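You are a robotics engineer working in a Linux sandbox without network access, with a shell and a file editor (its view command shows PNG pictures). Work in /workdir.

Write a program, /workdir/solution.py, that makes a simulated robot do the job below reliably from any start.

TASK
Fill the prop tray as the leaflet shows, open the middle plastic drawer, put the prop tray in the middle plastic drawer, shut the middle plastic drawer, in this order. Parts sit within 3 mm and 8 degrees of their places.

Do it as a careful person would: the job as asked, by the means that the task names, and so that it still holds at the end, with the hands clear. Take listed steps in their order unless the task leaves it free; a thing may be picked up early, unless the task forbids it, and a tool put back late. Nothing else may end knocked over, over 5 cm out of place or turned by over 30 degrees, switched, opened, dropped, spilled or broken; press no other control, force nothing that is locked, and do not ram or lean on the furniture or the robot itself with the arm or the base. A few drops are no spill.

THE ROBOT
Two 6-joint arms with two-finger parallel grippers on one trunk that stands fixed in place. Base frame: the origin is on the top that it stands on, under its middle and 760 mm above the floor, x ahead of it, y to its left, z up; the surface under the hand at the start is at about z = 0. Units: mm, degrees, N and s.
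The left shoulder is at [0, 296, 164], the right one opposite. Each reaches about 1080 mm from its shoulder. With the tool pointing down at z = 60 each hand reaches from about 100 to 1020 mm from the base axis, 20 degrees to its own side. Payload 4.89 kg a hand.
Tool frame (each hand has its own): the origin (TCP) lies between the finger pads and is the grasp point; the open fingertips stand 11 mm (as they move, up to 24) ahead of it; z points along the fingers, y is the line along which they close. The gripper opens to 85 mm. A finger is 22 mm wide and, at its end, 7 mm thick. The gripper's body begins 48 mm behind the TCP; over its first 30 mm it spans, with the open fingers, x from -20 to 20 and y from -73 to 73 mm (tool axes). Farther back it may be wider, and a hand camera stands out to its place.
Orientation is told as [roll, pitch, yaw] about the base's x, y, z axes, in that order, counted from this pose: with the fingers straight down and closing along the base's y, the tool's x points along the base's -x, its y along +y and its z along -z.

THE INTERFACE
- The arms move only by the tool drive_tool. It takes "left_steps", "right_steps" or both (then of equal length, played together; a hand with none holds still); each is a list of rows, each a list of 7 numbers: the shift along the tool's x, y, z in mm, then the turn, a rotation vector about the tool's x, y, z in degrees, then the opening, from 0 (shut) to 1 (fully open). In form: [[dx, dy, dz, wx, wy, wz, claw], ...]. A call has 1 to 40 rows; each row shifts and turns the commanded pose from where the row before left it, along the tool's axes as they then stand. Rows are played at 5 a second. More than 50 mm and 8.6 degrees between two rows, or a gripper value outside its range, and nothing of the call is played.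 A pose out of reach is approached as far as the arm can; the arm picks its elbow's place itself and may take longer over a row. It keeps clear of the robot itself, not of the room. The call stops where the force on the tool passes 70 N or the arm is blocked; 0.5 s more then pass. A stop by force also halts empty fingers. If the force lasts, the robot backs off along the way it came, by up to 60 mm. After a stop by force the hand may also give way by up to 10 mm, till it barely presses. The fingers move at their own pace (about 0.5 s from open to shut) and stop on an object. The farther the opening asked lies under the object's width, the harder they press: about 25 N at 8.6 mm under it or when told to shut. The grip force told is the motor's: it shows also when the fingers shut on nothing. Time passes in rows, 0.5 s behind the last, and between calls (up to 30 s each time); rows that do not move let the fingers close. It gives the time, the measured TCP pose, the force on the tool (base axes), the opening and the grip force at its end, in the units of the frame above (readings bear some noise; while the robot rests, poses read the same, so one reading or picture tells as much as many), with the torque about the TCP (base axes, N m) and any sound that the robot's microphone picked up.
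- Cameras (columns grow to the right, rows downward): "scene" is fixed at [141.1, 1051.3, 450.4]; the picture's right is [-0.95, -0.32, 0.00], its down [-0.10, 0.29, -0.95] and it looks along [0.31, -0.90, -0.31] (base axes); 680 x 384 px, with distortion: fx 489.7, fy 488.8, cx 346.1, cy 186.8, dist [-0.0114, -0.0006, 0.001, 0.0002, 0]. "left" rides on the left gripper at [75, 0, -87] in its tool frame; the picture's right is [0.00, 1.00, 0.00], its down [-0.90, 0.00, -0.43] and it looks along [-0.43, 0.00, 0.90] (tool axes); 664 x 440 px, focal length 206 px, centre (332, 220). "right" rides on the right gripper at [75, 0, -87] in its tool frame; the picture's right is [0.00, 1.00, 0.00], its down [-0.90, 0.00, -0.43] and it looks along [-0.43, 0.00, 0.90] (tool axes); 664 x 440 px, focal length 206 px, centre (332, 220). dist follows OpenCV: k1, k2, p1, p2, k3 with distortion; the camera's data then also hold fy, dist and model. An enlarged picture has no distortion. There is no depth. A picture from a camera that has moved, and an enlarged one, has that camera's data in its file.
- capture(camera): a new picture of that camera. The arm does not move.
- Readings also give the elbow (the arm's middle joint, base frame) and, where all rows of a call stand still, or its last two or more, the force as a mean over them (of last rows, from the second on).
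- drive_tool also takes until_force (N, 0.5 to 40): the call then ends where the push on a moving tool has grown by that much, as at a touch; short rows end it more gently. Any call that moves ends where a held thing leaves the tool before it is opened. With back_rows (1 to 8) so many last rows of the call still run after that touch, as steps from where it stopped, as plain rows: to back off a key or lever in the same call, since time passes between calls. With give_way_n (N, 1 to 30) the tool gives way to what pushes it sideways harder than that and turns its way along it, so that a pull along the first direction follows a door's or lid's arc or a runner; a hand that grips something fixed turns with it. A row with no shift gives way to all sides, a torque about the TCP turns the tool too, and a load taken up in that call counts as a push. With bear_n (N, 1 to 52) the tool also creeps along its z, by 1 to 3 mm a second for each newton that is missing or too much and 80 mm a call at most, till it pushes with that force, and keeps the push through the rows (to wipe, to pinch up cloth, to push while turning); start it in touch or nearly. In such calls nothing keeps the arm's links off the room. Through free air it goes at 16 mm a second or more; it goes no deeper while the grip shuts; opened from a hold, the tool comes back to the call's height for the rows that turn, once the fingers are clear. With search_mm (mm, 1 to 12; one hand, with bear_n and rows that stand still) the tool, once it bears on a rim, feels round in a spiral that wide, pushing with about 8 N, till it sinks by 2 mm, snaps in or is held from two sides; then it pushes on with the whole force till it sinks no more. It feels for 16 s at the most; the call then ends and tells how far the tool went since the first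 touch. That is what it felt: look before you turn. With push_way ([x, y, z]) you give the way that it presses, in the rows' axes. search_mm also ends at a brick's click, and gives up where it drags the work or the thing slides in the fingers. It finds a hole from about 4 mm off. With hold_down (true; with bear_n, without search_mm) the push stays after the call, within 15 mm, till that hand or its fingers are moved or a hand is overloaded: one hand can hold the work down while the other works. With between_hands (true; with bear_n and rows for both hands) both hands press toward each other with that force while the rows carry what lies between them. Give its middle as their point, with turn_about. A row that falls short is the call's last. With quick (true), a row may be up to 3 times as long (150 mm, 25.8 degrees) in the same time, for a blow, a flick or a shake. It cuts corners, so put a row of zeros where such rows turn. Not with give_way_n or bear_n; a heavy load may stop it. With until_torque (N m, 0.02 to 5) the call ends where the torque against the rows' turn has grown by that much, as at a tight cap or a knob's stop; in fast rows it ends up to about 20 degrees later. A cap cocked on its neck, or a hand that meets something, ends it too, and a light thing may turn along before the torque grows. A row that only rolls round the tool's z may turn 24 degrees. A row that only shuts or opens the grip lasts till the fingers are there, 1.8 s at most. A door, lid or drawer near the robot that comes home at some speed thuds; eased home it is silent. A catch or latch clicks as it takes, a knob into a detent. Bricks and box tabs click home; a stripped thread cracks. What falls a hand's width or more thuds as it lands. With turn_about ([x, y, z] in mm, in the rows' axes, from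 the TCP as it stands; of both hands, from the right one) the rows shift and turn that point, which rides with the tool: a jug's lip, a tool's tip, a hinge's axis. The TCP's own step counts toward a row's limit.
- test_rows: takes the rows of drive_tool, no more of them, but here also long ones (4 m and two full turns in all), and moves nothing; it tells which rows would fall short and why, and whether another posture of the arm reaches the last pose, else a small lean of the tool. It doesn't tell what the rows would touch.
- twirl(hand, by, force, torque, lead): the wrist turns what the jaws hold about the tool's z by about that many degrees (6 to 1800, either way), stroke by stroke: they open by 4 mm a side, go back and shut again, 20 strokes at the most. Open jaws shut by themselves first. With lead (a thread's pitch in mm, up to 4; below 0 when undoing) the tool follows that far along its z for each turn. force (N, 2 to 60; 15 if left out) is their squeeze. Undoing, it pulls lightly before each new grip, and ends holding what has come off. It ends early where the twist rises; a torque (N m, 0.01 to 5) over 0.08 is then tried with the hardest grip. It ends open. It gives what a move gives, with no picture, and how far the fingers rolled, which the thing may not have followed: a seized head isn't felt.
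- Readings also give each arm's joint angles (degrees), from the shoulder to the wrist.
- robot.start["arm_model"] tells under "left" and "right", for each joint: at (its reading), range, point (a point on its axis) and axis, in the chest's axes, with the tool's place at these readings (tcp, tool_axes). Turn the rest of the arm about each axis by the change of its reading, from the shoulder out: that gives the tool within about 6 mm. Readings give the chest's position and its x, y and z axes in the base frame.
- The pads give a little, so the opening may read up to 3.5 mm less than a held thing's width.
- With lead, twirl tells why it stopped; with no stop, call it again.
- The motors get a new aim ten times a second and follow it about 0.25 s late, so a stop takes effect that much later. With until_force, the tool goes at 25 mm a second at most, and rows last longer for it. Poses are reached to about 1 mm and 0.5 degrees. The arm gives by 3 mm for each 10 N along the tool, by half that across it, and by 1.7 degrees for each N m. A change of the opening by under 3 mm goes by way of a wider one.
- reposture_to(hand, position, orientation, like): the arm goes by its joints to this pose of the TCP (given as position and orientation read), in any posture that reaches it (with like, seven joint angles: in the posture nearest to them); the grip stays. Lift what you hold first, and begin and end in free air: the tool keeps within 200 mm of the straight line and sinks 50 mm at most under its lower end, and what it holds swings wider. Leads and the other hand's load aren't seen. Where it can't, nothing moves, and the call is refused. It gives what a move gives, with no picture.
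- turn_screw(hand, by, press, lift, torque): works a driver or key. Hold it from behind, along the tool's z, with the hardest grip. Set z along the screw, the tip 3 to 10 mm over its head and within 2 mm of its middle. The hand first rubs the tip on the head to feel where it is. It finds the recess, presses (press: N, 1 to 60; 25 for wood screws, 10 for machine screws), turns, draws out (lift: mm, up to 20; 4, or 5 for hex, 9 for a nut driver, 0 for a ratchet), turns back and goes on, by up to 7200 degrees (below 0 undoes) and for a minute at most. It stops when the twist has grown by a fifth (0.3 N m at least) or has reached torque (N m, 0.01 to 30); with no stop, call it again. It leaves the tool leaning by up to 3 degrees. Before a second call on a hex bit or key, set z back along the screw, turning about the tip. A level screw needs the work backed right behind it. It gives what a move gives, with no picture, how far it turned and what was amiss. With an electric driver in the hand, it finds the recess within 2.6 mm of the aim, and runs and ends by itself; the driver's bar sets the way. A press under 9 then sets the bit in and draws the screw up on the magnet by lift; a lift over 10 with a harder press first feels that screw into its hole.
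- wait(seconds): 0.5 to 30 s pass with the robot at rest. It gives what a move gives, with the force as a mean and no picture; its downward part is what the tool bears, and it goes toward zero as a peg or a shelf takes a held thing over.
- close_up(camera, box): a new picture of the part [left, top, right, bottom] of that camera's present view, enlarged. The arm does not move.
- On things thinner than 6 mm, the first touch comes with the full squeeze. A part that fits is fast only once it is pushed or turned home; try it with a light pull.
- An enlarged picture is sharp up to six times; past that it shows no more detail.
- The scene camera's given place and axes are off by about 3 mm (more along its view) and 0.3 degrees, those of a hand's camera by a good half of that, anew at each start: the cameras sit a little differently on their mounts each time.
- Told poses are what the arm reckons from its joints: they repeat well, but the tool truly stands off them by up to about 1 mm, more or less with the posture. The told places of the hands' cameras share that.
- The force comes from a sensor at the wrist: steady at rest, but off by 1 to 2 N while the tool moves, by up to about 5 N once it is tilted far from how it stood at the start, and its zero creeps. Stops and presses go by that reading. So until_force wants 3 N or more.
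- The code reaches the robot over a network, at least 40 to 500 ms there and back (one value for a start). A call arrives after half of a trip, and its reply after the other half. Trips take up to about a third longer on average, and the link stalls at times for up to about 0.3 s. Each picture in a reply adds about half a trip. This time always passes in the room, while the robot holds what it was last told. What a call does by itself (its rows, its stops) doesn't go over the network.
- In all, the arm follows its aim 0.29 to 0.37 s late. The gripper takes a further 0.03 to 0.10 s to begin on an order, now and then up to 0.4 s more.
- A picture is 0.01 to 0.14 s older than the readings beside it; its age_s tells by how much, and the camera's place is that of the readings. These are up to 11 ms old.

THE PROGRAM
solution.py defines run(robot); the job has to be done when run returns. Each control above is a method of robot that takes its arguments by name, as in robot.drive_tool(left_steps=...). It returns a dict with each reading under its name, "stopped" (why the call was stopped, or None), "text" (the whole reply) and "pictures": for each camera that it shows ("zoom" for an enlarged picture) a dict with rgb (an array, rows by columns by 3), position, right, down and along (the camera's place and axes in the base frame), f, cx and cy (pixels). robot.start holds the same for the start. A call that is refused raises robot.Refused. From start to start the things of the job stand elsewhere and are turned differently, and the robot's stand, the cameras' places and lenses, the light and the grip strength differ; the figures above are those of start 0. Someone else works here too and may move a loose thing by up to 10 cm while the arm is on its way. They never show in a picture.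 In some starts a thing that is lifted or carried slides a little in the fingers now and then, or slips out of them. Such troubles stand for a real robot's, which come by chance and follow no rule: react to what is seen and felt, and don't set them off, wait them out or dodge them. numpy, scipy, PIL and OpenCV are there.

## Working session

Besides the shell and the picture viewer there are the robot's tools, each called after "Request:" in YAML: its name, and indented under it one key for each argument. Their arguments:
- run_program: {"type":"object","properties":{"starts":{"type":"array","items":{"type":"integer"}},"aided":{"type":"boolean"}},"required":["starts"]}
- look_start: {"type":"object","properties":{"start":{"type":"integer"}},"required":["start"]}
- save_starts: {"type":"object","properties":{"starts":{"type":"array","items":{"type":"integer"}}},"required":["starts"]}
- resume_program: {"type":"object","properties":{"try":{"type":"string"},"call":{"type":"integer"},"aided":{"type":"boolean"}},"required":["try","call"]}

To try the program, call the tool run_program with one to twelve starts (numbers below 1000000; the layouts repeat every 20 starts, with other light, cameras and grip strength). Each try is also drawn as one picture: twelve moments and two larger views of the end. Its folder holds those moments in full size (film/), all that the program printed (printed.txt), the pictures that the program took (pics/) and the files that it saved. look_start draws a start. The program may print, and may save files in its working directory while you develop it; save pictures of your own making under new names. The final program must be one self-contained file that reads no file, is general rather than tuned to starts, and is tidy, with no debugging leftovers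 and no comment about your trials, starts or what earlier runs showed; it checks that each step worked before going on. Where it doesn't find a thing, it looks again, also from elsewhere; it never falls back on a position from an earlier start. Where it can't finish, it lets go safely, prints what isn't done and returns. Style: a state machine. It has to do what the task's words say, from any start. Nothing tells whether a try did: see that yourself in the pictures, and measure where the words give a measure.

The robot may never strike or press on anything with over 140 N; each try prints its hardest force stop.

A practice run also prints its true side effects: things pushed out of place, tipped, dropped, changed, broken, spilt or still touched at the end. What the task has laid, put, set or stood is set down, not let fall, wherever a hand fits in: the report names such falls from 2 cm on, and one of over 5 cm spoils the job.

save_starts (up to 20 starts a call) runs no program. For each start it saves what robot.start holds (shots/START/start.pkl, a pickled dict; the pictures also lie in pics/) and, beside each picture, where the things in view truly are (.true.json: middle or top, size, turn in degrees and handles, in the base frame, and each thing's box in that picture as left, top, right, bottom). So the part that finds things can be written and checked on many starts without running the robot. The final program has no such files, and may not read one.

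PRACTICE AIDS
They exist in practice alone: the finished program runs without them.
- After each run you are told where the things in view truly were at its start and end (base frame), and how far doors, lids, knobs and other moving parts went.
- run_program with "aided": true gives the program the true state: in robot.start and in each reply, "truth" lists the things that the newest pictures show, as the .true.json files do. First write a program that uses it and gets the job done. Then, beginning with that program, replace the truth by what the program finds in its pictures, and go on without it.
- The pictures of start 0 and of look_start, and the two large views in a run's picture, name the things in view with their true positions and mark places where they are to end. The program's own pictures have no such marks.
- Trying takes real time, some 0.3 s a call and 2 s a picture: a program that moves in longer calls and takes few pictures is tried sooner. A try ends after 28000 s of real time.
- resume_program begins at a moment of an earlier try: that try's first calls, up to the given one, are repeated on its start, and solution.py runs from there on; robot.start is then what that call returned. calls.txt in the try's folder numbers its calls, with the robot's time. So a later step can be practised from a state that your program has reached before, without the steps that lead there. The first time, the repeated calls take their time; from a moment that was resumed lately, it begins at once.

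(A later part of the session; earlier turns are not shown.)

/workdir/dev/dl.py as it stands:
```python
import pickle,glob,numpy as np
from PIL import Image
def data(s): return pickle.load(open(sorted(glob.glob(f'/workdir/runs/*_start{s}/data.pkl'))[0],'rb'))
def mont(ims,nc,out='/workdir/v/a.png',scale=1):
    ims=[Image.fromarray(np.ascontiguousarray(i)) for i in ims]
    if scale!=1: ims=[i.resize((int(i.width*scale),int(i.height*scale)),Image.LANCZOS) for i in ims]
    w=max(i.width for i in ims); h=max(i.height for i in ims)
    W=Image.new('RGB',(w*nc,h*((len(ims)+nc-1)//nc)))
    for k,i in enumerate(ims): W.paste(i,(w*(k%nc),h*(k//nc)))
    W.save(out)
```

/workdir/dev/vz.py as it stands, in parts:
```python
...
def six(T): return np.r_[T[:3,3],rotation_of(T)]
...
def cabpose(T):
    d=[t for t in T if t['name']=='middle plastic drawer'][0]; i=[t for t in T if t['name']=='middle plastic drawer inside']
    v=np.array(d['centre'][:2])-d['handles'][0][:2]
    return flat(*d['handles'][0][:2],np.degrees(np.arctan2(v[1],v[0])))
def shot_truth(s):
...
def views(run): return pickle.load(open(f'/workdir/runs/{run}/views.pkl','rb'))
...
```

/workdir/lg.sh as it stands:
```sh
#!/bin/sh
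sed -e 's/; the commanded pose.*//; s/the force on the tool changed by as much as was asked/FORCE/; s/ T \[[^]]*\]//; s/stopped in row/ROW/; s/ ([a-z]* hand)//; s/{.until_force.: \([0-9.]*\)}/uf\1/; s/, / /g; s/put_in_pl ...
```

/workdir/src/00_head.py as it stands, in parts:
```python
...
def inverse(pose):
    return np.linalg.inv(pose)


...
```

```bash
cd /workdir && cat src/50_job.py
```

```text
# ---------------------------------------------------------------- the job

TRAY_FLOOR, TRAY_RIM = 4.0, 22.0


@dataclass(frozen=True, eq=False)
class Place:
    """Where the leaflet has a part, in the tray's frame."""
    kind: Kind
    x: float
    y: float

    @property
    def pose(self):
        return shift(self.x, self.y, TRAY_FLOOR + self.kind.size[2] / 2)


DIVIDERS = (LONG, SHORT)
LEAFLET = (Place(LONG, -41, 28.8), Place(LONG, -41, -28.8),
           Place(SHORT, 64, -28.8),
           Place(EGGPLANT, -41, 0), Place(PEPPER, -41, 57.6), Place(CARROT, -41, -57.6),
           Place(BAR, 64, 0), Place(POD, 64, 57.6), Place(LEMON, 64, -57.6))

TRAVEL = 210.0                                             # how far the drawer comes out
HANDLE = shift(-2, 0, 185)                                 # in the cabinet's frame, with the drawer shut
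DRAWER_BODY = (box((13, 225), (-117, 117), (120, 186)),)   # likewise
TRAY_STOWED = shift(120, 0, 120.5)                         # likewise
TRAY_TAB = shift(23, 0, 30)                                # where the fingertips end when they hold the tray

REST = {"left": flat(380, 430, 0, 400) @ DOWN, "right": flat(400, -380, 0, 400) @ DOWN}
LOOKOUTS = ((340, 240, 0, 0), (560, 215, 0, 0))  # x, y to the hand's own side, twist, lean


class State(Enum):
    SURVEY = auto()
    INSPECT = auto()
    PICK = auto()
    SET_ASIDE = auto()
    PLACE = auto()
    OPEN = auto()
    STOW = auto()
    SHUT = auto()
    RECOVER = auto()
    WITHDRAW = auto()
    END = auto()


@dataclass
class Grasp:
    hand: str
    kind: Kind
    thing: np.ndarray  # the thing's pose before it is taken
    tool: np.ndarray   # the tool's pose in the thing's frame
    gap: float         # the fingers' opening on the way in
    direct: bool       # whether the thing can go to its place in this grasp


def bounds(kind, pose, margin):
    return apply(pose, block(*(np.array(kind.size) + 2 * margin)))


def load_balls(kind, pose):
    radius = max(kind.size[1:]) / 2
    reach = max(kind.size[0] / 2 - radius + 5, 0)
    return moved(pose, balls(box(np.linspace(-reach, reach, 5), (0,), (0,)), radius))


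def tool_on(kind, spin, slide=0.0, pitch=0.0, roll=0.0):
    """A tool's pose in the frame of the thing that it holds."""
    return (shift(x=kind.grip_x + slide) @ turn(z=spin) @ turn(x=roll) @ turn(y=pitch) @ DOWN
            @ shift(z=-kind.grip_z - tip_reach(kind.width)))


def backed_off(pose, height=100.0):
    """The pose on the tool's own axis from which it comes in."""
    return pose @ shift(z=min((height - pose[2, 3]) / pose[2, 2], 0))


class Job:
    def __init__(self, robot):
        self.rig = Rig(robot)
        self.views = []
        self.cabinet = self.leaflet = self.rack = self.tray = None
        self.drawer_out = 0.0
        self.stock = {}      # kind: poses of the loose parts
        self.filled = set()
        self.place = self.grasp = None
        self.hand = "right"
        self.stowed = self.shut = False
        self.troubles = 0

    def run(self):
        steps = {State.SURVEY: self.survey, State.INSPECT: self.inspect, State.PICK: self.pick,
                 State.SET_ASIDE: self.set_aside, State.PLACE: self.put_in_place, State.OPEN: self.open_drawer,
                 State.STOW: self.stow, State.SHUT: self.shut_drawer, State.RECOVER: self.recover,
                 State.WITHDRAW: self.withdraw}
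        state = State.SURVEY
        while state is not State.END:
            try:
                state = steps[state]()
            except (Trouble, self.rig.robot.Refused) as trouble:
                print(f"{state.name}: {trouble}")
                self.troubles += 1
                state = State.END if state is State.WITHDRAW else State.RECOVER if self.troubles < 7 else State.WITHDRAW

    # ---- moving about

    def room(self, hand, gap=None, load=NO_LOAD, without=(), other_at=None):
        solids = {name: Solid(points) for name, points in CAMERA_POSTS.items()}
        if self.leaflet is not None:
            solids["leaflet"] = Solid(LEAFLET_STAND, self.leaflet)
        if self.cabinet is not None:
            solids["cabinet"] = Solid(CABINET_BODY[0], self.cabinet)
            for name, z in (("low handle", 102), ("handle", 183), ("top handle", 264)):
                out = self.drawer_out if name == "handle" else 0
                solids[name] = Solid(box((-18 - out, 20 - out), (-55, 55), (z - 10, z + 6)), self.cabinet)
            if self.drawer_out:
                solids["drawer"] = Solid(DRAWER_BODY[0], self.cabinet @ shift(-self.drawer_out))
        other = self.rig.pose(OTHER[hand]) if other_at is None else other_at
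        posture = self.rig.arms[OTHER[hand]].posture(other)
        other_arm = np.vstack([moved(other, hand_balls(FULL_GAP)), posture[0] if posture else NO_LOAD])
        return Room(self.rig.arms[hand], other_arm, (solid for name, solid in solids.items() if name not in without),
                    self.rig.gap(hand) if gap is None else gap, load)

    def free_room(self, hand, gap, **options):
        """The room that a hand has once the other one rests."""
        return self.room(hand, gap, other_at=REST[OTHER[hand]], **options)

    def travel(self, hand, goal, load=NO_LOAD, floor=CLUTTER_TOP):
        if self.cabinet is None or self.leaflet is None:
            floor = 340.0
        path = self.room(hand, load=load).route(self.rig.pose(hand), goal, floor)
        if path is None:
            raise Trouble(f"no way for the {hand} hand")
        self.expect_free(self.rig.follow(hand, path))

    def park(self, hand):
        if apart(self.rig.pose(hand), REST[hand]) > 10:
            self.rig.opening[hand] = FULL_GAP
            self.travel(hand, REST[hand])

    def bring(self, hand, goal, gap=FULL_GAP):
        """Take an empty hand to a pose, with the other one out of its way."""
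        self.park(OTHER[hand])
        self.hand = hand
        if self.rig.opening[hand] != gap:
            self.rig.grip(hand, gap)
        self.travel(hand, goal)

    @staticmethod
    def expect_free(stopped):
        if stopped:
            raise Trouble(stopped)

    def feel_to(self, goal, step=5.0, force=5.0):
        """Move in a straight line where nothing should be in the way."""
        self.expect_free(self.rig.move(self.hand, goal, step, until_force=force))

    # ---- looking round

    def screens(self):
        blocks = [apply(self.cabinet, box((-8, 60), (side * 78, side * 160), (0, 30))) for side in (-1, 1)]
        return [apply(self.cabinet, CABINET_BODY[0]), apply(self.leaflet, LEAFLET_STAND), *blocks]

    def survey(self):
        self.views = []
        for hand in sorted(HANDS, key=lambda hand: abs(self.rig.pose(hand)[1, 3])):
            self.park(hand)
        for hand in HANDS:
            side = 1 if hand == "left" else -1
            for index, (x, y, twist, lean) in enumerate(LOOKOUTS):
                self.travel(hand, flat(x, side * y, side * twist, 400) @ turn(y=-lean) @ DOWN)
                if index == 0 and self.rig.mount[hand] is MOUNT:
                    self.rig.calibrate(hand)
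                self.views.append(self.rig.look(hand))
        if self.cabinet is None:
            self.cabinet = find_cabinet(self.views)
        self.leaflet, self.rack = find_leaflet(self.views), find_rack(self.views)
        self.tray = find_tray(self.views, self.tray if self.filled else None)
        for name in ("cabinet", "leaflet", "rack", "tray"):
            if getattr(self, name) is None:
                raise Trouble(f"the {name} is not to be seen")
        dividers = find_dividers(self.rig.look("left", apply(self.rack, box((-75, 75), (-70, 70), (0, 35)))), self.rack)
        screens = [*self.screens(), apply(self.tray, box((-106, 106), (-88, 88), (0, 45)))]
        self.stock = {place.kind: [pose for kind, pose in dividers if kind is place.kind] if place.kind in DIVIDERS
                      else find_toys(self.views, place.kind, screens) for place in LEAFLET if place not in self.filled}
        return State.INSPECT

    def crowding(self, points, kind, thing):
        """How many of these points no view shows to be in free air over the table."""
        free = points[:, 2] > CLUTTER_TOP
        for view in self.views:
            pixels = view.project(points)
            own = cv2.convexHull(view.project(apply(thing, kind.points * 1.1)).astype(np.float32))
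            free |= view.sample(view.paint("table") & view.open, pixels) > 0.5
            free |= [cv2.pointPolygonTest(own, tuple(pixel), False) > 0 for pixel in pixels]
        return int(np.sum(~free))

    # ---- filling the tray

    def refit_tray(self, view, hidden=()):
        fit = fit_outline([view], TRAY_BODY, "slate", self.tray, reach=12, hidden=hidden)
        if fit.support < 0.6:
            raise Trouble("the tray is not where it was")
        self.tray = fit.pose

    def inspect(self):
        """Look at what has been put into the tray, and choose what to do next."""
        if self.place is not None:
            room = self.free_room(self.hand, FULL_GAP)
            twist = lean_and_twist(self.rig.pose(self.hand))[1]
            poses = [flat(*self.tray[:2, 3], twist + extra, 170) @ shift(x=35) @ DOWN for extra in (0, 30, -30, 60, -60, 180)]
            self.bring(self.hand, next(pose for pose in poses if room.allows([pose])))
            view = self.rig.look(self.hand, apply(self.tray, box((-115, 115), (-97, 97), (0, 30))))
            self.refit_tray(view)
            for place in self.filled | {self.place}:
                start = self.tray @ place.pose
                if place.kind in DIVIDERS:
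                    if place is not self.place:
                        continue
                    fit = fit_divider([view], place.kind, start, slack=(0.5, 3, 0, 0, 0, 2))
                else:
                    fit = fit_toy([view], place.kind, start)
                miss = inverse(start) @ fit.pose
                print("   sits", place.kind.name, np.round([*miss[:2, 3], yaw_of(miss), fit.support], 2))
                if fit.support > 0.45:
                    self.filled.add(place)
        self.place = next((place for place in LEAFLET if place not in self.filled), None)
        return State.OPEN if self.place is None else State.PICK

    def grasps(self, kind, thing):
        """Ways to take a thing, each with its cost."""
        spins = range(0, 360, 30) if kind is POD else (0, 180)
        leans = [(0, 0)] if kind in DIVIDERS else itertools.product((0, -20, 20, -35, 35, -50, 50), (0, -15, 15, -30, 30))
        rooms = {hand: self.free_room(hand, min(kind.width + 20, FULL_GAP)) for hand in HANDS}
        wide = {hand: self.free_room(hand, FULL_GAP) for hand in HANDS}
        target = self.tray @ self.place.pose
        for (pitch, roll), spin in itertools.product(leans, spins):
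            tool = tool_on(kind, spin, 0, pitch, roll)
            pose = thing @ tool
            gap = kind.width + 20
            fingers = box((-12, 0, 12), (-gap / 2 - 13, -gap / 2 - 4, gap / 2 + 4, gap / 2 + 13), tip_reach(gap) - np.array([0, 20]))
            crowd = 0 if kind in DIVIDERS else self.crowding(apply(pose, fingers), kind, thing)
            for hand in HANDS:
                room = rooms[hand]
                if not room.allows([pose], 6, 1) or not wide[hand].allows([backed_off(pose)], 6):
                    continue
                ends = [target @ turn(z=extra) @ tool for extra in range(0, 360, max(kind.period, 30))]
                direct = pitch == roll == 0 and any(room.allows([end, backed_off(end)]) for end in ends)
                cost = (40 * crowd + 100 * (not direct) + abs(pitch) + 2 * abs(roll) + 2 * max(0, 30 - room.clearance(pose))
                        + abs(length(pose[:2, 3] - room.arm.base[:2]) - 480) / 20 + 8 * (hand != self.hand))
                yield cost, Grasp(hand, kind, thing, tool, gap, direct)

    def sight(self, kind, thing):
        """Where the thing under the hand is now."""
        view = self.rig.look(self.hand, bounds(kind, thing, 20))
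        if kind in DIVIDERS:
            fit = fit_divider([view], kind, thing, reach=6)
            return fit.pose if fit.support > 0.8 else None
        near = [pose for pose in find_toys([view], kind, self.screens()) if apart(pose, thing) < 60]
        return near[0] if near else None

    def pick(self):
        kind, rig = self.place.kind, self.rig
        stock = self.stock[kind]
        options = [(cost + 15 * rank, rank, grasp) for rank, thing in enumerate(stock) for cost, grasp in self.grasps(kind, thing)]
        if not options:
            raise Trouble(f"no {kind.name} is in sight and in reach")
        _, rank, grasp = min(options, key=lambda option: option[0])
        hand = grasp.hand
        self.bring(hand, backed_off(grasp.thing @ grasp.tool))
        thing = self.sight(kind, stock.pop(rank))
        if thing is None:
            raise Trouble(f"the {kind.name} is not where it was")
        thing = thing @ turn(z=round(yaw_of(inverse(thing) @ grasp.thing) / kind.period) * kind.period)
        if apart(thing, grasp.thing) > 8 or abs(yaw_of(inverse(thing) @ grasp.thing)) > 8:
            stock.insert(0, thing)
            return State.PICK
        pose = thing @ grasp.tool
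        rig.opening[hand] = grasp.gap
        self.expect_free(rig.move(hand, backed_off(pose, 90), 3))
        self.feel_to(pose)
        rig.grip(hand, 0)
        grasp.thing, grasp.tool = thing, inverse(thing) @ rig.pose(hand)
        if abs(rig.gap(hand) - kind.width) > 5:
            raise Trouble(f"the fingers did not close on the {kind.name}")
        self.grasp = grasp
        self.expect_free(rig.move(hand, shift(z=12) @ rig.pose(hand), 6))
        self.expect_free(rig.move(hand, backed_off(rig.pose(hand), 110)))
        return State.PLACE if grasp.direct else State.SET_ASIDE

    def held(self):
        return load_balls(self.grasp.kind, inverse(self.grasp.tool))

    def come_down(self, pose, heights):
        """Go down to a pose in stages: each makes up for what the arm lagged behind in the one before."""
        for height in heights:
            self.feel_to(shift(z=height) @ pose)

    def set_down(self, pose):
        """Lower what is held until it rests, let go and draw back."""
        rig, hand = self.rig, self.hand
        self.come_down(pose, (55, 26, 9))
        if rig.move(hand, shift(z=0.3) @ pose, 1.2, until_force=3):
            rig.move(hand, shift(z=0.8) @ rig.pose(hand))
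        print("   set", (rig.pose(hand) - pose)[:3, 3])
        self.let_go(3.5)

    def let_go(self, wider):
        rig, hand = self.rig, self.hand
        rig.grip(hand, rig.gap(hand) + wider)
        self.grasp = None
        self.expect_free(rig.move(hand, rig.pose(hand) @ shift(z=-50), 7))

    def set_aside(self):
        """Lay a thing that was awkward to take on a free spot, from where it can be taken properly."""
        grasp, kind = self.grasp, self.grasp.kind
        table = np.max([view.sample(view.paint("table") & view.open, view.project(GRID)) for view in self.views], axis=0)
        space = ndimage.distance_transform_edt(table > 0.5) * CELL
        room = self.free_room(self.hand, kind.width + 10, load=self.held())
        spots = GRID[::3, ::3][space[::3, ::3] > kind.size[0] / 2 + 20]
        for spot in sorted(spots, key=lambda spot: length(spot - grasp.thing[:3, 3])):
            for extra in (0, 45, -45, 90, -90):
                thing = flat(*spot[:2], yaw_of(grasp.thing) + extra, kind.size[2] / 2)
                pose = thing @ grasp.tool
                proper = [thing @ tool_on(kind, spin) for spin in (0, 180)]
                if room.allows([pose, shift(z=75) @ pose, *proper], 25):
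                    self.travel(self.hand, shift(z=75) @ pose, self.held())
                    self.set_down(pose)
                    self.stock[kind].insert(0, thing)
                    return State.PICK
        raise Trouble(f"no free spot for the {kind.name}")

    def put_in_place(self):
        grasp, kind, rig, hand = self.grasp, self.grasp.kind, self.rig, self.hand
        room = self.room(hand, load=self.held())
        routes = []
        for extra in range(0, 360, max(kind.period, 30)):
            place = self.place.pose @ turn(z=extra)
            route = room.route(rig.pose(hand), shift(z=70) @ self.tray @ place @ grasp.tool)
            if route and room.allows([self.tray @ place @ grasp.tool]):
                routes.append((len(route), route, place))
        if not routes:
            return State.SET_ASIDE
        _, route, place = min(routes, key=lambda option: option[0])
        self.expect_free(rig.follow(hand, route))
        view = rig.look(hand)
        thing = view.tool @ inverse(grasp.tool)
        self.refit_tray(view, [bounds(kind, thing, 3)])
        if kind in DIVIDERS:
            fit = fit_outline([view], kind.hulls, "redness", thing, (10, 0.3, 0, 0, 0, 0.3), 5, within=0.6)
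        else:
            fit = fit_toy([view], kind, thing, (4, 1, 1, 0, 1, 4))
        print("   held", kind.name, np.round([*(inverse(thing) @ fit.pose)[:3, 3], *rotation_of(inverse(thing) @ fit.pose), fit.support, fit.seen], 2))
        if fit.support < 0.35:
            raise Trouble(f"the {kind.name} is not to be seen in the fingers")
        tool = inverse(fit.pose) @ view.tool if kind in DIVIDERS or apart(fit.pose, thing) > 2.5 else grasp.tool
        target = self.tray @ place
        if kind in DIVIDERS:
            self.slot_in(target, tool)
        else:
            pose = target @ tool
            lowest = 24.8 if rig.gap(hand) > 38 else 17.8  # or else the fingers, or their backs, meet the dividers
            self.set_down(shift(z=max(0, lowest + tip_reach(rig.gap(hand)) - pose[2, 3])) @ pose)
        return State.INSPECT

    def slot_in(self, target, tool):
        """Dip one end of a divider into its slot, slide it against the wall, level it and push it home."""
        rig, hand = self.rig, self.hand
        way = np.sign(tool[0, 0])
        corner = shift(way * self.grasp.kind.size[0] / 2, 0, -10)
        dip = way * np.degrees(7 / self.grasp.kind.size[0])

        def pose(back, height, lean):
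            return target @ corner @ shift(-way * back, 0, height) @ turn(y=lean) @ inverse(corner) @ tool

        self.come_down(pose(2, 0, dip), (45, 33, 24))
        self.feel_to(pose(2, 15, dip), 2, 4)
        self.expect_free(rig.move(hand, pose(0.7, 14.7, dip), 1))
        self.expect_free(rig.move(hand, pose(-0.5, 14.4, dip), 1))
        self.feel_to(pose(-0.8, 8, dip), 1.5, 5)
        rig.move(hand, pose(-0.3, -2, 0), 1.2, until_force=6)
        depth = (rig.pose(hand) - pose(0, 0, 0))[2, 3]
        print("   depth", round(depth, 2))
        self.let_go(10)

    # ---- the drawer

    def handle_grasp(self):
        """A hand, and its pose on the shut drawer's handle in the cabinet's frame, that can go all the way."""
        options = []
        for hand in HANDS:
            room = self.free_room(hand, 38, without=("handle", "drawer"))
            for slope, skew, twist in itertools.product((20, 30, 40, 50), range(-40, 41, 10), (90, -90)):
                tool = HANDLE @ turn(y=slope) @ turn(z=skew) @ turn(y=-90) @ DOWN @ turn(z=twist) @ shift(z=-13)
                least = min(room.clearance(self.cabinet @ shift(-out) @ tool @ shift(z=-back))
                            for out, back in ((0, 35), (70, 0), (140, 0), (TRAVEL + 5, 0), (TRAVEL + 5, 45)))
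                if least > 4:
                    options.append((2 * slope + abs(skew) - min(least, 20), hand, tool))
        if not options:
            raise Trouble("the drawer's handle is out of reach")
        return min(options, key=lambda option: option[0])[1:]

    def slide_drawer(self, out):
        rig = self.rig
        hand, tool = self.handle_grasp()

        def pose(travel):
            return self.cabinet @ shift(-travel, 0, -np.interp(travel, (110, TRAVEL), (0, 3.5))) @ tool

        self.bring(hand, pose(self.drawer_out) @ shift(z=-45), 38)
        self.feel_to(pose(self.drawer_out))
        rig.grip(hand, 0)
        if rig.gap(hand) < 4:
            raise Trouble("the fingers missed the drawer's handle")
        way = np.sign(out - self.drawer_out)
        start = rig.pose(hand)
        self.feel_to(pose(out - 12 * way), 5, 20)
        rig.move(hand, pose(out + 8 * way), 1, until_force=6)
        print("   slid", (inverse(self.cabinet) @ rig.pose(hand) - inverse(self.cabinet) @ start)[:3, 3])
        self.drawer_out = out
        rig.grip(hand, 38)
        self.expect_free(rig.move(hand, rig.pose(hand) @ shift(z=-45)))

    def open_drawer(self):
        self.slide_drawer(TRAVEL)
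        return State.STOW

    def stow(self):
        rig = self.rig
        drawer = self.cabinet @ shift(-self.drawer_out)
        body = balls(box(np.linspace(-92, 92, 7), np.linspace(-74, 74, 6), (15, 40)), 15)
        options = []
        for hand, spin in itertools.product(HANDS, (90, -90)):
            tool = TRAY_TAB @ turn(z=spin) @ DOWN @ shift(z=-tip_reach(6))
            end = drawer @ TRAY_STOWED @ turn(z=-spin) @ tool
            room = self.free_room(hand, 22, without=("drawer",))
            options.append((min(room.clearance(pose) for pose in (self.tray @ tool, end, shift(z=85) @ end)), hand, spin, tool))
        least, hand, spin, tool = max(options, key=lambda option: option[0])
        if least < 3:
            raise Trouble("no hand can take the tray to the drawer")
        self.bring(hand, drawer @ shift(110, 0, 330) @ DOWN)
        view = rig.look(hand)
        fit = fit_outline([view], DRAWER_BODY, "pale", drawer, reach=12, hidden=[apply(self.cabinet, box((-5, 330), (-135, 135), (0, 287)))], within=2)
        print("   drawer", np.round([*(inverse(drawer) @ fit.pose)[:2, 3], yaw_of(inverse(drawer) @ fit.pose), fit.support], 2))
        drawer = fit.pose
        self.bring(hand, shift(z=70) @ self.tray @ tool)
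        self.refit_tray(rig.look(hand))
        rig.opening[hand] = 20
        self.expect_free(rig.move(hand, shift(z=40) @ self.tray @ tool, 6))
        self.feel_to(self.tray @ tool)
        rig.grip(hand, 0)
        tool = inverse(self.tray) @ rig.pose(hand)
        self.expect_free(rig.move(hand, shift(z=20) @ rig.pose(hand), 4))
        end = drawer @ TRAY_STOWED @ turn(z=-spin)
        self.travel(hand, shift(*-25 * drawer[:2, 0], 85) @ end @ tool, moved(inverse(tool), body))
        rig.look(hand)
        self.feel_to(shift(z=72) @ end @ tool)
        self.feel_to(shift(z=8) @ end @ tool)
        rig.move(hand, shift(z=-6) @ end @ tool, 1, until_force=4)
        print("   stowed", (inverse(end @ tool) @ rig.pose(hand))[:3, 3])
        self.let_go(12)
        self.tray = end
        self.bring(hand, drawer @ shift(130, 0, 300) @ DOWN)
        rig.look(hand, apply(self.tray, box((-125, 125), (-110, 110), (0, 60))))
        self.stowed = True
        return State.SHUT

    def shut_drawer(self):
        self.slide_drawer(0)
        self.shut = True
        return State.WITHDRAW

    # ---- when things go wrong, and the end

    def recover(self):
        rig, hand = self.rig, self.hand
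        rig.look(hand)
        if rig.pose(hand)[2, 3] < 90:
            rig.grip(hand, rig.gap(hand) + 8)
            rig.move(hand, backed_off(rig.pose(hand)))
        rig.grip(hand, FULL_GAP)
        rig.look(hand)
        self.grasp = None
        return State.WITHDRAW if self.drawer_out else State.SURVEY

    def withdraw(self):
        for hand in (self.hand, OTHER[self.hand]):
            self.park(hand)
        return State.END


def run(robot):
    Job(robot).run()
```

```bash
cd /workdir && cat dev/vz.py dev/ed.py sv.py mont.py; ls runs | tr '\n' ' '; ls runs/008_start0
```

```text
import glob as _g
for _f in sorted(_g.glob('/workdir/src/*.py')): exec(compile(open(_f).read(),_f,'exec'))
exec(open('/workdir/dev/dl.py').read())
np.set_printoptions(precision=2,suppress=True,linewidth=220)
def draw(view,items,img=None):
    img=(view.rgb*255).astype(np.uint8).copy() if img is None else img
    for hulls,pose in items:
        pts,_=outline(view,hulls,pose,1.0)
        for u,v in np.round(view.project(pts)).astype(int):
            if 0<=u<img.shape[1] and 0<=v<img.shape[0]: img[v,u]=(0,255,255)
    return img
def tpose(t,z=None): return flat(*t['centre'][:2],t['yaw'],t['centre'][2] if z is None else z)
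def six(T): return np.r_[T[:3,3],rotation_of(T)]
STARTS=sorted({int(f.split('start')[1].split('/')[0]) for f in _g.glob('/workdir/runs/*_start*/data.pkl')})
def drawfit(view,hulls,paint,pose,reach=4,img=None,tol=1.2):
    img=(view.rgb*255).astype(np.uint8).copy() if img is None else img
    pts,n=outline(view,hulls,pose,1.5); px=view.project(pts); k=view.sample(view.open,px)>.99
    if not k.any(): return img
    o,ok=find_edges(view,paint,px[k],n[k],reach)
    for (u,v),a,b in zip(px[k],o,ok): cv2.circle(img,(int(round(u)),int(round(v))),1,(255,0,255) if not b else (0,255,0) if abs(a)<tol else (255,0,0) if a>0 else (0,128,255),-1)
    return img
def mounts(D): return {h:fit_mount(D[h+'_fing1']).pose for h in HANDS}
KINDS={'carrot':CARROT,'eggplant':EGGPLANT,'lemon':LEMON,'pod':POD,'pepper':PEPPER,'bar':BAR}
def cabpose(T):
    d=[t for t in T if t['name']=='middle plastic drawer'][0]; i=[t for t in T if t['name']=='middle plastic drawer inside']
    v=np.array(d['centre'][:2])-d['handles'][0][:2]
    return flat(*d['handles'][0][:2],np.degrees(np.arctan2(v[1],v[0])))
def shot_truth(s):
    import json
    out=[]
    for f in _g.glob(f'/workdir/shots/{s%20}/pics/*.true.json'):
        j=json.load(open(f)); j=j['things'] if isinstance(j,dict) else j
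        for t in j:
            t.pop('box',None)
            if t not in out: out.append(t)
    return out
def views(run): return pickle.load(open(f'/workdir/runs/{run}/views.pkl','rb'))
def mkview(p): return View(p,p['mount'],min(max(p['gap'],0),85))
import glob
def sub(old,new):
    hits=[f for f in sorted(glob.glob('/workdir/src/*.py')) if old in open(f).read()]
    assert len(hits)==1 and open(hits[0]).read().count(old)==1,(hits,old)
    s=open(hits[0]).read(); open(hits[0],'w').write(s.replace(old,new))
def span(a,b,new):
    hits=[f for f in sorted(glob.glob('/workdir/src/*.py')) if a in open(f).read()]
    assert len(hits)==1 and open(hits[0]).read().count(a)==1,(hits,a)
    s=open(hits[0]).read(); i=s.index(a); j=s.index(b,i+1) if b else len(s); open(hits[0],'w').write(s[:i]+new+s[j:])
# sv.py ncols run:n,n,... | run:/who/
exec(open('/workdir/dev/dl.py').read())
import sys,cv2
ims=[]
for a in sys.argv[2:]:
    r,k=a.split(':'); P=pickle.load(open(f'/workdir/runs/{r}/views.pkl','rb'))
    for n in ([int(x) for x in k.split(',')] if k[0].isdigit() else [n for n in P if k in P[n]['who']]):
        im=np.array(P[n]['rgb']).astype(np.uint8).copy(); cv2.putText(im,f'{r} #{n}',(5,430),0,.6,(0,255,0),1); ims.append(im)
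mont(ims,int(sys.argv[1]),scale=min(1,3/int(sys.argv[1])))
import sys
from PIL import Image
out=sys.argv[1]; nc=int(sys.argv[2]); fs=sys.argv[3:]
ims=[Image.open(f) for f in fs]
w=max(i.width for i in ims); h=max(i.height for i in ims)
W=Image.new('RGB',(w*nc,h*((len(ims)+nc-1)//nc)))
for k,i in enumerate(ims): W.paste(i,(w*(k%nc),h*(k//nc)))
W.save(out)
002_start8 003_start8 004_start8 005_start11 005_start12 005_start17 005_start2 005_start4 005_start9 006_start8 007_start4 007_start8 007_start9 008_start0 008_start1 008_start10 008_start13 008_start3 008_start5 008_start6 008_start7 calls.txt
film
film.png
log.txt
pics
printed.txt
solution.py
views.pkl
```

```bash
cd /workdir && ./lg.sh 008_start1 250 | tail -48
```

```text
   sits lemon [-0.89 -2.61  0.26  1.  ]
   sits eggplant [-1.03 -1.23  0.83  0.59]
   sits wooden bar [-4.48 -0.44  1.41  0.98]
   sits carrot [ 4.68  1.3  -2.71  0.78]
   sits pepper [ 1.64 -0.53  1.25  0.94]
#215 404.9 open_drawer/slide_drawer/bring/grip l n2  [263.2 -62.8 169.4] [0.1 -0.1 97.8] F [0.1 -0.2 -0.6] gap 38.1 0.0 
#216 413.8 open_drawer/slide_drawer/bring/travel l n40  [555.4 -459.8 205.3] [70.2 -3.3 -136.1] F [-1.5 0.7 -1.3] gap 38.1 0.0 
#217 414.8 open_drawer/slide_drawer/bring/travel l n1  [555.3 -459.8 205.3] [70.2 -3.3 -136.1] F [-1.6 0.6 -1.3] gap 38.1 0.0 
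#218 417.6 open_drawer/slide_drawer/feel_to l n10 uf5.0 [585.0 -490.7 189.2] [70.5 -3.5 -136.1] F [-1.5 0.5 -0.9] gap 38.1 0.1 
#219 419.0 open_drawer/slide_drawer/grip l n2  [584.8 -490.6 189.2] [71.0 -3.2 -136.1] F [-1.3 0.8 -1.0] gap 9.9 21.9 
#220 427.8 open_drawer/slide_drawer/feel_to l n40 uf20 [426.6 -372.5 189.5] [70.1 -3.5 -136.2] F [0.9 0.0 -1.6] gap 10.5 22.1 
#221 432.8 open_drawer/slide_drawer l n21 uf6 [409.7 -362.1 187.9] [70.6 -3.5 -135.9] F [2.1 -2.0 2.7] gap 10.5 21.7 
   slid [-217.19   -1.15   -1.3 ]
#222 434.6 open_drawer/slide_drawer/grip l n2  [409.4 -361.9 188.1] [70.8 -3.6 -135.9] F [-1.3 0.7 -1.4] gap 37.7 0.0 
#223 436.0 open_drawer/slide_drawer l n3  [380.1 -330.4 202.1] [70.2 -3.9 -135.9] F [-1.0 0.5 -1.6] gap 37.7 0.1 
#224 443.4 stow/bring/park/travel l n31  [380.0 428.6 403.9] [0.3 0.1 0.3] F [0.5 0.0 -0.2] gap 85.3 0.0 
#225 445.8 stow/bring/travel r n8  [514.6 -440.9 330.3] [0.1 0.2 -36.3] F [-0.6 0.7 0.9] gap 85.3 0.1 
#226 pic stow ('middle plastic drawer' [559.0 -474.0 136.0] 210.0 None)
   drawer [ 1.03 -0.03  0.53  0.51]
#227 450.1 stow/bring/travel r n16  [272.1 -120.6 123.0] [-0.3 -0.3 7.6] F [0.0 0.2 0.8] gap 85.3 0.0 
#228 pic stow
#229 452.2 stow r n5  [272.5 -121.6 94.8] [0.0 -0.1 7.6] F [0.0 0.5 1.3] gap 20.4 0.0 
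#230 454.8 stow/feel_to r n9 uf5.0 [271.0 -120.0 54.2] [0.0 -0.1 7.6] F [-0.4 0.0 0.9] gap 20.4 0.1 
#231 456.2 stow/grip r n2  [270.9 -120.0 54.1] [0.0 -0.2 7.6] F [-0.6 0.1 1.0] gap 6.1 21.7 
#232 458.0 stow r n5  [271.6 -120.2 73.9] [0.3 -0.1 7.6] F [-0.3 0.2 -3.0] gap 6.1 21.3 
#233 463.1 stow/travel r n21  [491.2 -449.8 260.0] [-0.2 -0.1 -36.0] F [-0.3 -0.2 -2.3] gap 6.1 21.6 
#234 pic stow ('prop tray' [505.0 -432.0 234.0] -126.0 0) ('long divider' [506.0 -381.0 220.0] -126.0 3) ('long divider' [552.0 -415.0 220.0] -126.0 0) ('short divider' [445.0 -467.0 221.0] -126.0 1) ('toy pepper' [576.0 -433.0 232.0] -126.0 0) ('fla
#235 465.3 stow/feel_to r n6 uf5.0 [510.1 -463.8 247.0] [-0.2 0.0 -35.9] F [-0.1 0.4 -2.3] gap 6.1 21.7 
#236 468.7 stow/feel_to r n13 uf5.0 [510.4 -464.0 181.8] [0.3 -0.5 -36.3] F [-0.8 0.7 -2.0] gap 6.1 21.7 
#237 471.2 stow r n14 uf4 [510.9 -464.3 176.4] [0.3 -0.3 -36.3] F [-0.3 -0.4 -1.5] gap 6.1 21.6 ROW 9: FORCE
   stowed [-0.37 -0.32 -1.8 ]
#238 472.6 stow/let_go/grip r n2  [510.9 -464.3 176.4] [0.3 -0.3 -36.3] F [-0.4 -0.2 0.7] gap 18.0 0.1 
#239 475.0 stow/let_go r n8  [510.4 -464.0 226.3] [0.3 -0.3 -36.3] F [-0.1 0.4 -0.3] gap 18.0 0.0 
#240 476.6 stow/bring/grip r n2  [510.4 -464.0 226.2] [0.3 -0.3 -36.3] F [-0.3 0.5 -0.2] gap 85.3 0.1 
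#241 478.4 stow/bring/travel r n5  [532.0 -451.6 299.8] [-0.1 0.0 -36.3] F [-0.4 0.2 0.1] gap 85.3 0.0 
#242 pic stow ('prop tray' [525.0 -446.0 150.0] -126.0 0) ('long divider' [526.0 -396.0 136.0] -126.0 2) ('long divider' [572.0 -429.0 136.0] -126.0 0) ('short divider' [464.0 -481.0 136.0] -126.0 1) ('toy pepper' [596.0 -448.0 149.0] -127.0 0) ('fla
#243 481.3 shut_drawer/slide_drawer/bring/park/travel r n8  [399.9 -380.5 400.1] [-0.3 0.0 0.3] F [-0.6 -0.2 0.3] gap 85.3 0.1 
#244 483.1 shut_drawer/slide_drawer/bring/grip l n2  [380.1 428.6 403.8] [0.3 0.1 0.2] F [0.4 -0.2 -0.2] gap 38.4 0.0 
#245 490.1 shut_drawer/slide_drawer/bring/travel l n31  [388.2 -334.9 201.4] [70.3 -3.6 -135.9] F [-1.6 0.3 -1.6] gap 38.4 0.1 
#246 492.7 shut_drawer/slide_drawer/feel_to l n9 uf5.0 [416.3 -364.3 186.1] [70.3 -3.6 -135.8] F [-1.8 1.2 -1.2] gap 38.4 0.2 
#247 494.1 shut_drawer/slide_drawer/grip l n2  [416.7 -364.2 188.0] [71.1 -3.1 -135.9] F [-1.5 1.3 3.3] gap 12.2 21.8 
#248 502.9 shut_drawer/slide_drawer/feel_to l n40 uf20 [575.3 -482.1 188.3] [70.7 -3.0 -135.5] F [-3.3 3.9 2.5] gap 12.2 22.2 
#249 507.9 shut_drawer/slide_drawer l n21 uf6 [590.5 -495.5 188.6] [70.1 -3.6 -135.9] F [-5.0 3.9 1.9] gap 12.2 21.3 
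   slid [217.81  -1.87   0.6 ]
#250 509.8 shut_drawer/slide_drawer/grip l n2  [590.6 -495.5 188.5] [70.3 -3.5 -136.0] F [-1.2 0.5 -1.5] gap 38.1 0.0 
#251 511.4 shut_drawer/slide_drawer l n4  [563.7 -465.6 201.6] [69.0 -4.0 -136.4] F [-0.7 0.6 -1.5] gap 38.1 0.1 
#252 520.0 withdraw/park/travel l n37  [378.5 430.2 397.9] [0.0 -0.1 0.0] F [0.8 -0.4 -0.2] gap 84.7 0.1 
  cpu 17.320940169
```

```bash
cd /workdir && ./lg.sh 008_start3 250 | grep -n -A22 "open_drawer" | head -40;  ./lg.sh 008_start10 250 | grep "_drawer\|slid\|stow"
```

```text
232:#190 347.0 open_drawer/slide_drawer/bring/grip l n2  [327.8 -35.4 170.3] [0.2 -0.1 8.6] F [-0.1 0.5 0.0] gap 37.9 0.0 
233:#191 353.6 open_drawer/slide_drawer/bring/travel l n29  [576.8 -405.4 205.4] [70.0 0.0 -124.0] F [-3.1 -2.2 -0.2] gap 37.9 0.0 
234:#192 356.5 open_drawer/slide_drawer/feel_to l n10 uf5.0 [612.0 -431.5 190.1] [70.0 0.0 -123.9] F [-3.5 -1.8 -0.6] gap 37.9 0.0 
235:#193 358.1 open_drawer/slide_drawer/grip l n2  [612.2 -431.3 193.8] [70.9 0.1 -124.0] F [-2.9 -3.0 5.1] gap 20.9 44.8 
236:#194 366.9 open_drawer/slide_drawer/feel_to l n40 uf20 [448.3 -320.3 185.3] [71.1 0.3 -124.1] F [-1.2 -3.6 -0.3] gap 21.6 44.3 
237:#195 371.9 open_drawer/slide_drawer l n21 uf6 [431.0 -308.2 186.9] [70.0 0.2 -124.3] F [-1.2 -3.6 -0.3] gap 21.6 45.3 
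238-   slid [-219.06    0.6    -6.9 ]
239:#196 373.2 open_drawer/slide_drawer/grip l n2  [430.2 -307.3 186.2] [68.5 0.0 -124.3] F [-3.5 -1.7 -0.5] gap 37.9 0.1 
240:#197 374.8 open_drawer/slide_drawer l n4  [395.9 -284.8 203.0] [68.5 -0.1 -124.3] F [-3.3 -2.3 -0.4] gap 37.9 0.0 
241-#198 381.8 stow/bring/park/travel l n29  [377.0 430.2 400.9] [0.1 0.4 0.2] F [0.2 0.2 -0.1] gap 84.8 0.1 
242-#199 384.2 stow/bring/travel r n8  [540.9 -382.1 330.4] [0.1 0.0 -33.8] F [-0.4 0.2 0.2] gap 84.8 0.1 
243-#200 pic stow ('toy lemon' [450.0 -521.0 25.0] 107.0 82) ('middle plastic drawer' [581.0 -405.0 132.0] 1.3 None) ('top plastic drawer' [579.0 -404.0 213.0] 0.0 None)
244-   drawer [-0.  0.  0.  0.]
245-#201 387.3 stow/bring/travel r n20  [464.9 -192.8 269.2] [-4.9 -2.8 25.9] F [-0.6 0.6 -0.1] gap 84.8 0.0 ROW 11: the force on the tool passed its limit at 92 N (the readings are from after the stop)
246-STOW: ROW 11: the force on the tool passed its limit at 92 N (the readings are from after the stop)
247-#202 pic recover ('middle plastic drawer' [567.0 -296.0 120.0] 3.2 None) ('top plastic drawer' [562.0 -293.0 200.0] 1.5 None) ('small plastic cabinet' [571.0 -298.0 143.0] -122.0 5)
248-#203 388.7 recover/grip r n2  [465.5 -193.1 269.7] [-4.0 -2.7 25.7] F [-0.4 0.0 0.1] gap 84.8 0.0 
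249-#204 pic recover ('middle plastic drawer' [568.0 -296.0 120.0] 3.2 None) ('top plastic drawer' [562.0 -293.0 200.0] 1.6 None)
250-#205 391.9 withdraw/park/travel r n10  [400.0 -380.2 399.6] [0.2 -0.1 0.1] F [0.0 0.3 -0.2] gap 84.8 0.0 
251-  cpu 13.399049825
#189 332.4 open_drawer/slide_drawer/bring/park/travel r n17  [400.6 -380.6 399.5] [0.2 -0.1 0.5] F [1.2 0.3 0.1] gap 85.2 0.0 
#190 333.8 open_drawer/slide_drawer/bring/grip l n2  [380.2 429.5 400.2] [0.0 0.0 0.0] F [0.1 -0.3 -0.1] gap 38.4 0.0 
#191 340.5 open_drawer/slide_drawer/bring/travel l n30  [661.1 -299.1 205.1] [70.1 -0.2 -144.3] F [-0.7 2.0 -1.8] gap 38.4 0.0 
#192 343.3 open_drawer/slide_drawer/feel_to l n10 uf5.0 [686.4 -333.1 189.7] [70.1 0.3 -144.3] F [-0.8 1.6 -2.3] gap 38.4 0.1 
#193 344.9 open_drawer/slide_drawer/grip l n2  [686.3 -333.0 190.1] [70.4 0.1 -144.3] F [-0.3 1.1 0.3] gap 10.4 20.7 
#194 353.7 open_drawer/slide_drawer/feel_to l n40 uf20 [570.8 -174.1 187.6] [70.4 0.2 -144.4] F [0.8 -1.8 3.6] gap 10.4 20.9 
#195 358.9 open_drawer/slide_drawer l n22 uf6 [558.9 -156.7 185.8] [69.8 0.0 -144.4] F [1.5 -2.8 2.3] gap 10.4 20.9 
   slid [-217.51   -0.5    -4.3 ]
#196 360.7 open_drawer/slide_drawer/grip l n2  [559.0 -156.8 185.7] [69.7 0.1 -144.4] F [-0.9 1.2 -2.3] gap 38.0 0.1 
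#197 362.1 open_drawer/slide_drawer l n3  [533.9 -121.7 200.9] [69.3 0.2 -144.4] F [-0.9 0.7 -1.9] gap 38.0 0.0 
#198 369.2 stow/bring/park/travel l n30  [377.5 429.2 401.9] [0.0 0.1 0.2] F [0.6 -0.6 -0.5] gap 85.2 0.0 
#199 372.0 stow/bring/travel r n10  [636.9 -264.6 329.8] [0.1 -0.2 -54.5] F [0.3 -0.4 0.3] gap 85.2 0.0 
#200 pic stow ('middle plastic drawer' [669.0 -308.0 136.0] 210.0 None)
#201 379.2 stow/bring/travel r n31  [306.4 7.2 126.4] [-0.1 -0.4 168.9] F [0.9 -0.3 0.3] gap 85.2 0.1 
#202 pic stow
#203 381.4 stow r n6  [306.8 7.0 94.6] [0.1 0.1 168.8] F [0.5 -0.5 0.0] gap 20.4 0.1 
#204 384.0 stow/feel_to r n9 uf5.0 [305.8 6.9 54.0] [0.2 0.1 169.3] F [0.8 0.0 0.1] gap 20.4 0.0 
#205 385.4 stow/grip r n2  [305.8 6.8 54.0] [0.2 0.1 169.3] F [0.4 -0.1 0.2] gap 6.0 19.9 
#206 387.2 stow r n5  [305.4 6.8 74.1] [0.1 0.1 169.3] F [0.4 0.0 -3.4] gap 6.0 20.3 
#207 395.4 stow/travel r n37  [609.8 -264.9 259.5] [0.4 0.1 -53.7] F [0.2 -0.2 -3.2] gap 6.0 20.0 
#208 pic stow ('prop tray' [628.0 -251.0 234.0] -144.0 0) ('long divider' [644.0 -203.0 220.0] 36.0 0) ('long divider' [678.0 -249.0 220.0] 36.0 0) ('short divider' [560.0 -266.0 220.0] 36.0 0) ('toy eggplant' [662.0 -225.0 225.0] -142.0 0) ('toy pep
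#209 397.6 stow/feel_to r n6 uf5.0 [625.2 -285.1 246.5] [0.3 0.2 -54.2] F [0.4 -0.3 -2.8] gap 6.0 20.2 
#210 400.9 stow/feel_to r n13 uf5.0 [625.7 -284.4 182.6] [0.2 0.2 -53.6] F [0.6 -0.2 -2.8] gap 6.0 20.3 
#211 403.6 stow r n15 uf4 [625.8 -284.5 176.4] [0.3 0.2 -53.6] F [0.5 -0.1 -2.3] gap 6.0 20.6 ROW 10: FORCE
   stowed [-0.    0.64 -1.9 ]
#212 404.9 stow/let_go/grip r n2  [625.8 -284.5 176.3] [0.3 0.2 -53.6] F [0.2 0.0 0.1] gap 18.0 0.0 
#213 407.3 stow/let_go r n8  [625.7 -284.2 226.6] [0.3 0.1 -53.6] F [0.3 -0.2 -0.2] gap 18.0 0.1 
#214 408.9 stow/bring/grip r n2  [625.7 -284.2 226.4] [0.3 0.2 -53.6] F [0.4 -0.4 -0.2] gap 85.2 0.1 
#215 410.6 stow/bring/travel r n5  [649.2 -279.4 300.3] [-0.3 -0.3 -54.2] F [0.4 -0.4 -0.1] gap 85.2 0.0 
#216 pic stow ('prop tray' [644.0 -271.0 150.0] -144.0 0) ('long divider' [660.0 -223.0 136.0] 36.0 0) ('long divider' [694.0 -269.0 136.0] 36.0 0) ('short divider' [576.0 -286.0 136.0] 36.0 0) ('toy eggplant' [678.0 -245.0 142.0] -142.0 0) ('toy pep
#217 414.0 shut_drawer/slide_drawer/bring/park/travel r n11  [399.2 -379.2 398.9] [-0.1 -0.1 -0.3] F [0.6 -0.4 -0.3] gap 85.2 0.1 
#218 415.6 shut_drawer/slide_drawer/bring/grip l n2  [377.6 429.1 401.8] [0.0 0.1 0.2] F [-0.1 -0.4 0.3] gap 38.0 0.0 
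#219 422.5 shut_drawer/slide_drawer/bring/travel l n30  [538.9 -128.8 202.0] [70.0 0.1 -144.4] F [-0.7 1.2 -2.4] gap 38.0 0.2 
#220 425.3 shut_drawer/slide_drawer/feel_to l n10 uf5.0 [564.1 -162.4 185.6] [70.0 0.1 -144.4] F [-0.6 1.6 -1.7] gap 38.0 0.1 
#221 426.9 shut_drawer/slide_drawer/grip l n2  [563.7 -162.8 187.8] [70.7 0.1 -144.0] F [-0.7 0.8 2.7] gap 12.0 20.4 
#222 435.8 shut_drawer/slide_drawer/feel_to l n40 uf20 [679.4 -321.7 188.9] [70.4 -0.1 -144.2] F [-1.5 6.5 5.2] gap 12.0 21.2 
#223 441.0 shut_drawer/slide_drawer l n22 uf6 [689.9 -340.6 189.2] [69.8 0.1 -144.2] F [-3.2 7.1 2.9] gap 12.4 20.9 
   slid [218.03  -1.35   1.4 ]
#224 442.8 shut_drawer/slide_drawer/grip l n2  [689.9 -340.5 189.2] [69.7 0.1 -144.2] F [-0.8 1.3 -2.3] gap 37.6 0.0 
#225 444.1 shut_drawer/slide_drawer l n3  [665.9 -308.5 201.5] [69.0 0.0 -144.5] F [-0.4 1.2 -2.2] gap 37.6 0.1 
```

```bash
cd /workdir && grep "pick/grip" runs/008_start3/log.txt | sed 's/.*gap/gap/' | tr '\n' ' '; cat dev/dl.py; cat > dev/t20.py <<'E'
exec(open('/workdir/dev/vz.py').read())
for s in (0,1,3,5,6,7,10,13):
    P=views(f'008_start{s}'); T=shot_truth(s); c=cabpose(T)
    cs=[p['cabinet'] for p in P.values() if p['cabinet'] is not None]
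    print(s, six(c), six(inverse(c)@cs[0]))
E
python3 dev/t20.py; ls runs/008_start3/film runs/004_start8 runs/004_start8/pics runs/003_start8/pics
```

```text
gap 2.8 39.7  gap 2.8 39.5  gap 2.8 39.6  gap 31.6 44.7  gap 42.4 45.2  gap 34.9 44.6  gap 32.1 44.7  gap 45.2 45.2  gap 50.4 45.1  import pickle,glob,numpy as np
from PIL import Image
def data(s): return pickle.load(open(sorted(glob.glob(f'/workdir/runs/*_start{s}/data.pkl'))[0],'rb'))
def mont(ims,nc,out='/workdir/v/a.png',scale=1):
    ims=[Image.fromarray(np.ascontiguousarray(i)) for i in ims]
    if scale!=1: ims=[i.resize((int(i.width*scale),int(i.height*scale)),Image.LANCZOS) for i in ims]
    w=max(i.width for i in ims); h=max(i.height for i in ims)
    W=Image.new('RGB',(w*nc,h*((len(ims)+nc-1)//nc)))
    for k,i in enumerate(ims): W.paste(i,(w*(k%nc),h*(k//nc)))
    W.save(out)
0 [ 655.   -426.      0.      0.      0.    -64.04] [-0.62  1.39  0.    0.    0.   -0.66]
1 [ 595.   -501.      0.      0.      0.    -36.13] [-0.14  0.33  0.    0.    0.   -0.45]
3 [ 622.   -437.      0.      0.      0.    -32.76] [ 1.97  0.01  0.    0.    0.   -1.28]
5 [ 616.   -330.      0.      0.      0.    -39.29] [ 2.84  2.61  0.    0.    0.   -1.74]
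6 [ 740.   -302.      0.      0.      0.    -66.76] [ -8.36 -35.6    0.     0.     0.     6.58]
7 [ 744.   -309.      0.      0.      0.    -67.07] [-2.11  1.61  0.    0.    0.    0.11]
10 [ 694.  -344.     0.     0.     0.   -53.6] [ 1.16 -0.35  0.    0.    0.   -0.68]
13 [ 657.   -396.      0.      0.      0.    -67.95] [ 1.65  0.23  0.    0.    0.   -0.39]
runs/003_start8/pics:
000_left.json
000_left.png
000_right.json
000_right.png
000_scene.json
000_scene.png
002_left.json
002_left.png
003_zoom.json
003_zoom.png
004_zoom.json
004_zoom.png
008_zoom.json
008_zoom.png
010_zoom.json
010_zoom.png
012_zoom.json
012_zoom.png
013_zoom.json
013_zoom.png
016_zoom.json
016_zoom.png
018_zoom.json
018_zoom.png
023_zoom.json
023_zoom.png
026_right.json
026_right.png
028_zoom.json
028_zoom.png
030_zoom.json
030_zoom.png
032_zoom.json
032_zoom.png
033_zoom.json
033_zoom.png

runs/004_start8:
D1.pkl
D1.png
D2.pkl
D2.png
D3.pkl
D3.png
D4.pkl
D4.png
D5.pkl
D5.png
D6.pkl
D6.png
D7.pkl
D7.png
D8.pkl
D8.png
D9.pkl
D9.png
calls.txt
film
film.png
log.txt
pics
printed.txt
solution.py

runs/004_start8/pics:
000_left.json
000_left.png
000_right.json
000_right.png
000_scene.json
000_scene.png
024_left.json
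024_left.png
026_zoom.json
026_zoom.png
029_zoom.json
029_zoom.png
032_zoom.json
032_zoom.png
035_zoom.json
035_zoom.png
036_zoom.json
036_zoom.png
038_scene.json
038_scene.png
040_scene.json
040_scene.png
042_scene.json
042_scene.png
044_scene.json
044_scene.png
046_zoom.json
046_zoom.png
052_left.json
052_left.png
053_zoom.json
053_zoom.png

runs/008_start3/film:
00_0s.png
01_26s.png
02_42s.png
03_68s.png
04_94s.png
05_112s.png
06_140s.png
07_167s.png
08_211s.png
09_267s.png
10_316s.png
11_392s.png
```

View /workdir/runs/008_start3/film.png

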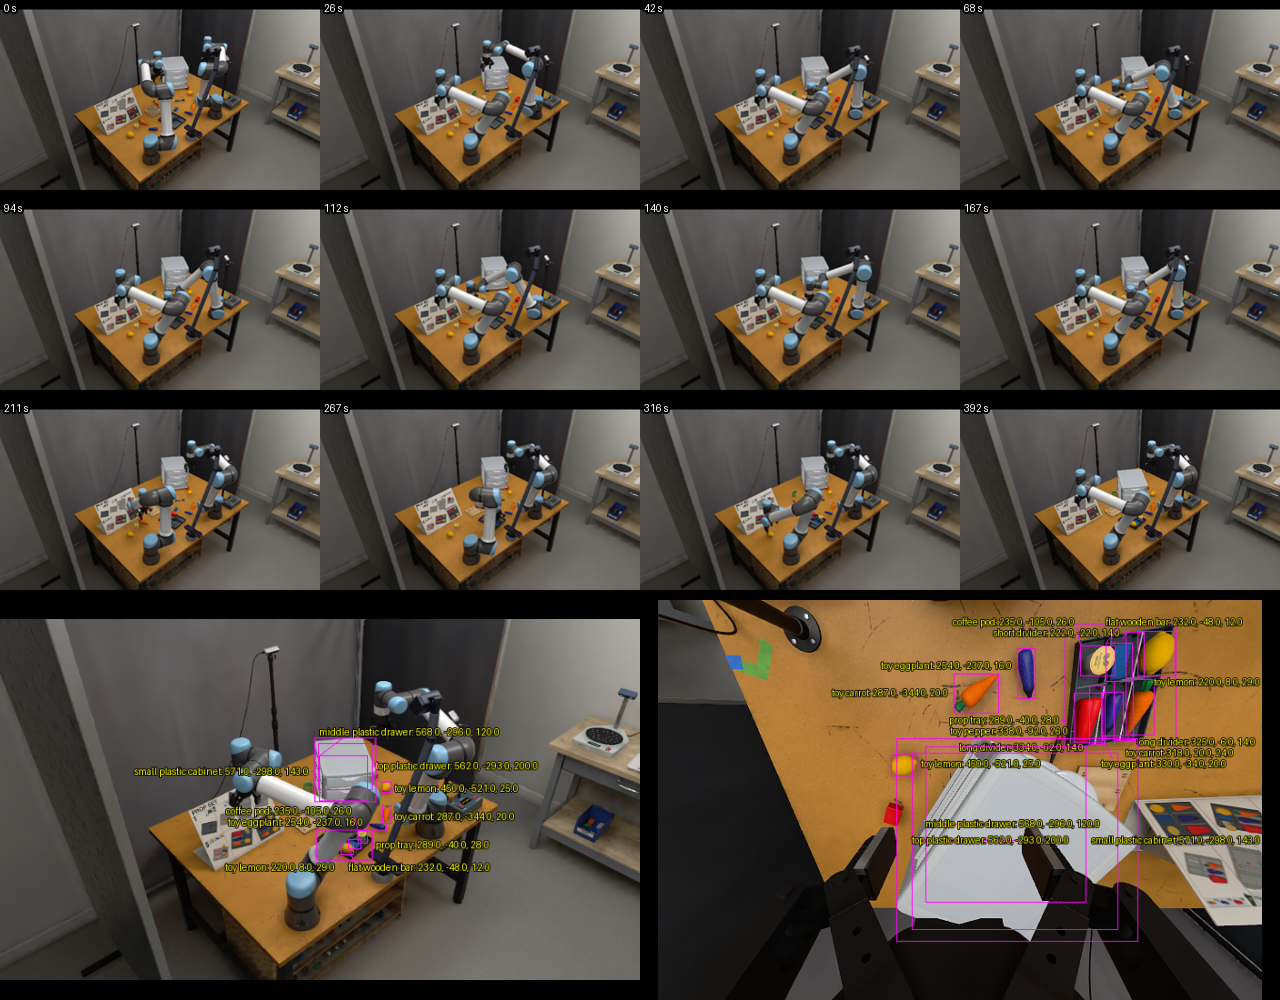

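```bash
cd /workdir && python3 mont.py v/a.png 3 runs/004_start8/pics/0{24_left,26_zoom,29_zoom,32_zoom,35_zoom,36_zoom,46_zoom,52_left,53_zoom}.png
```

```text
(no output)
```

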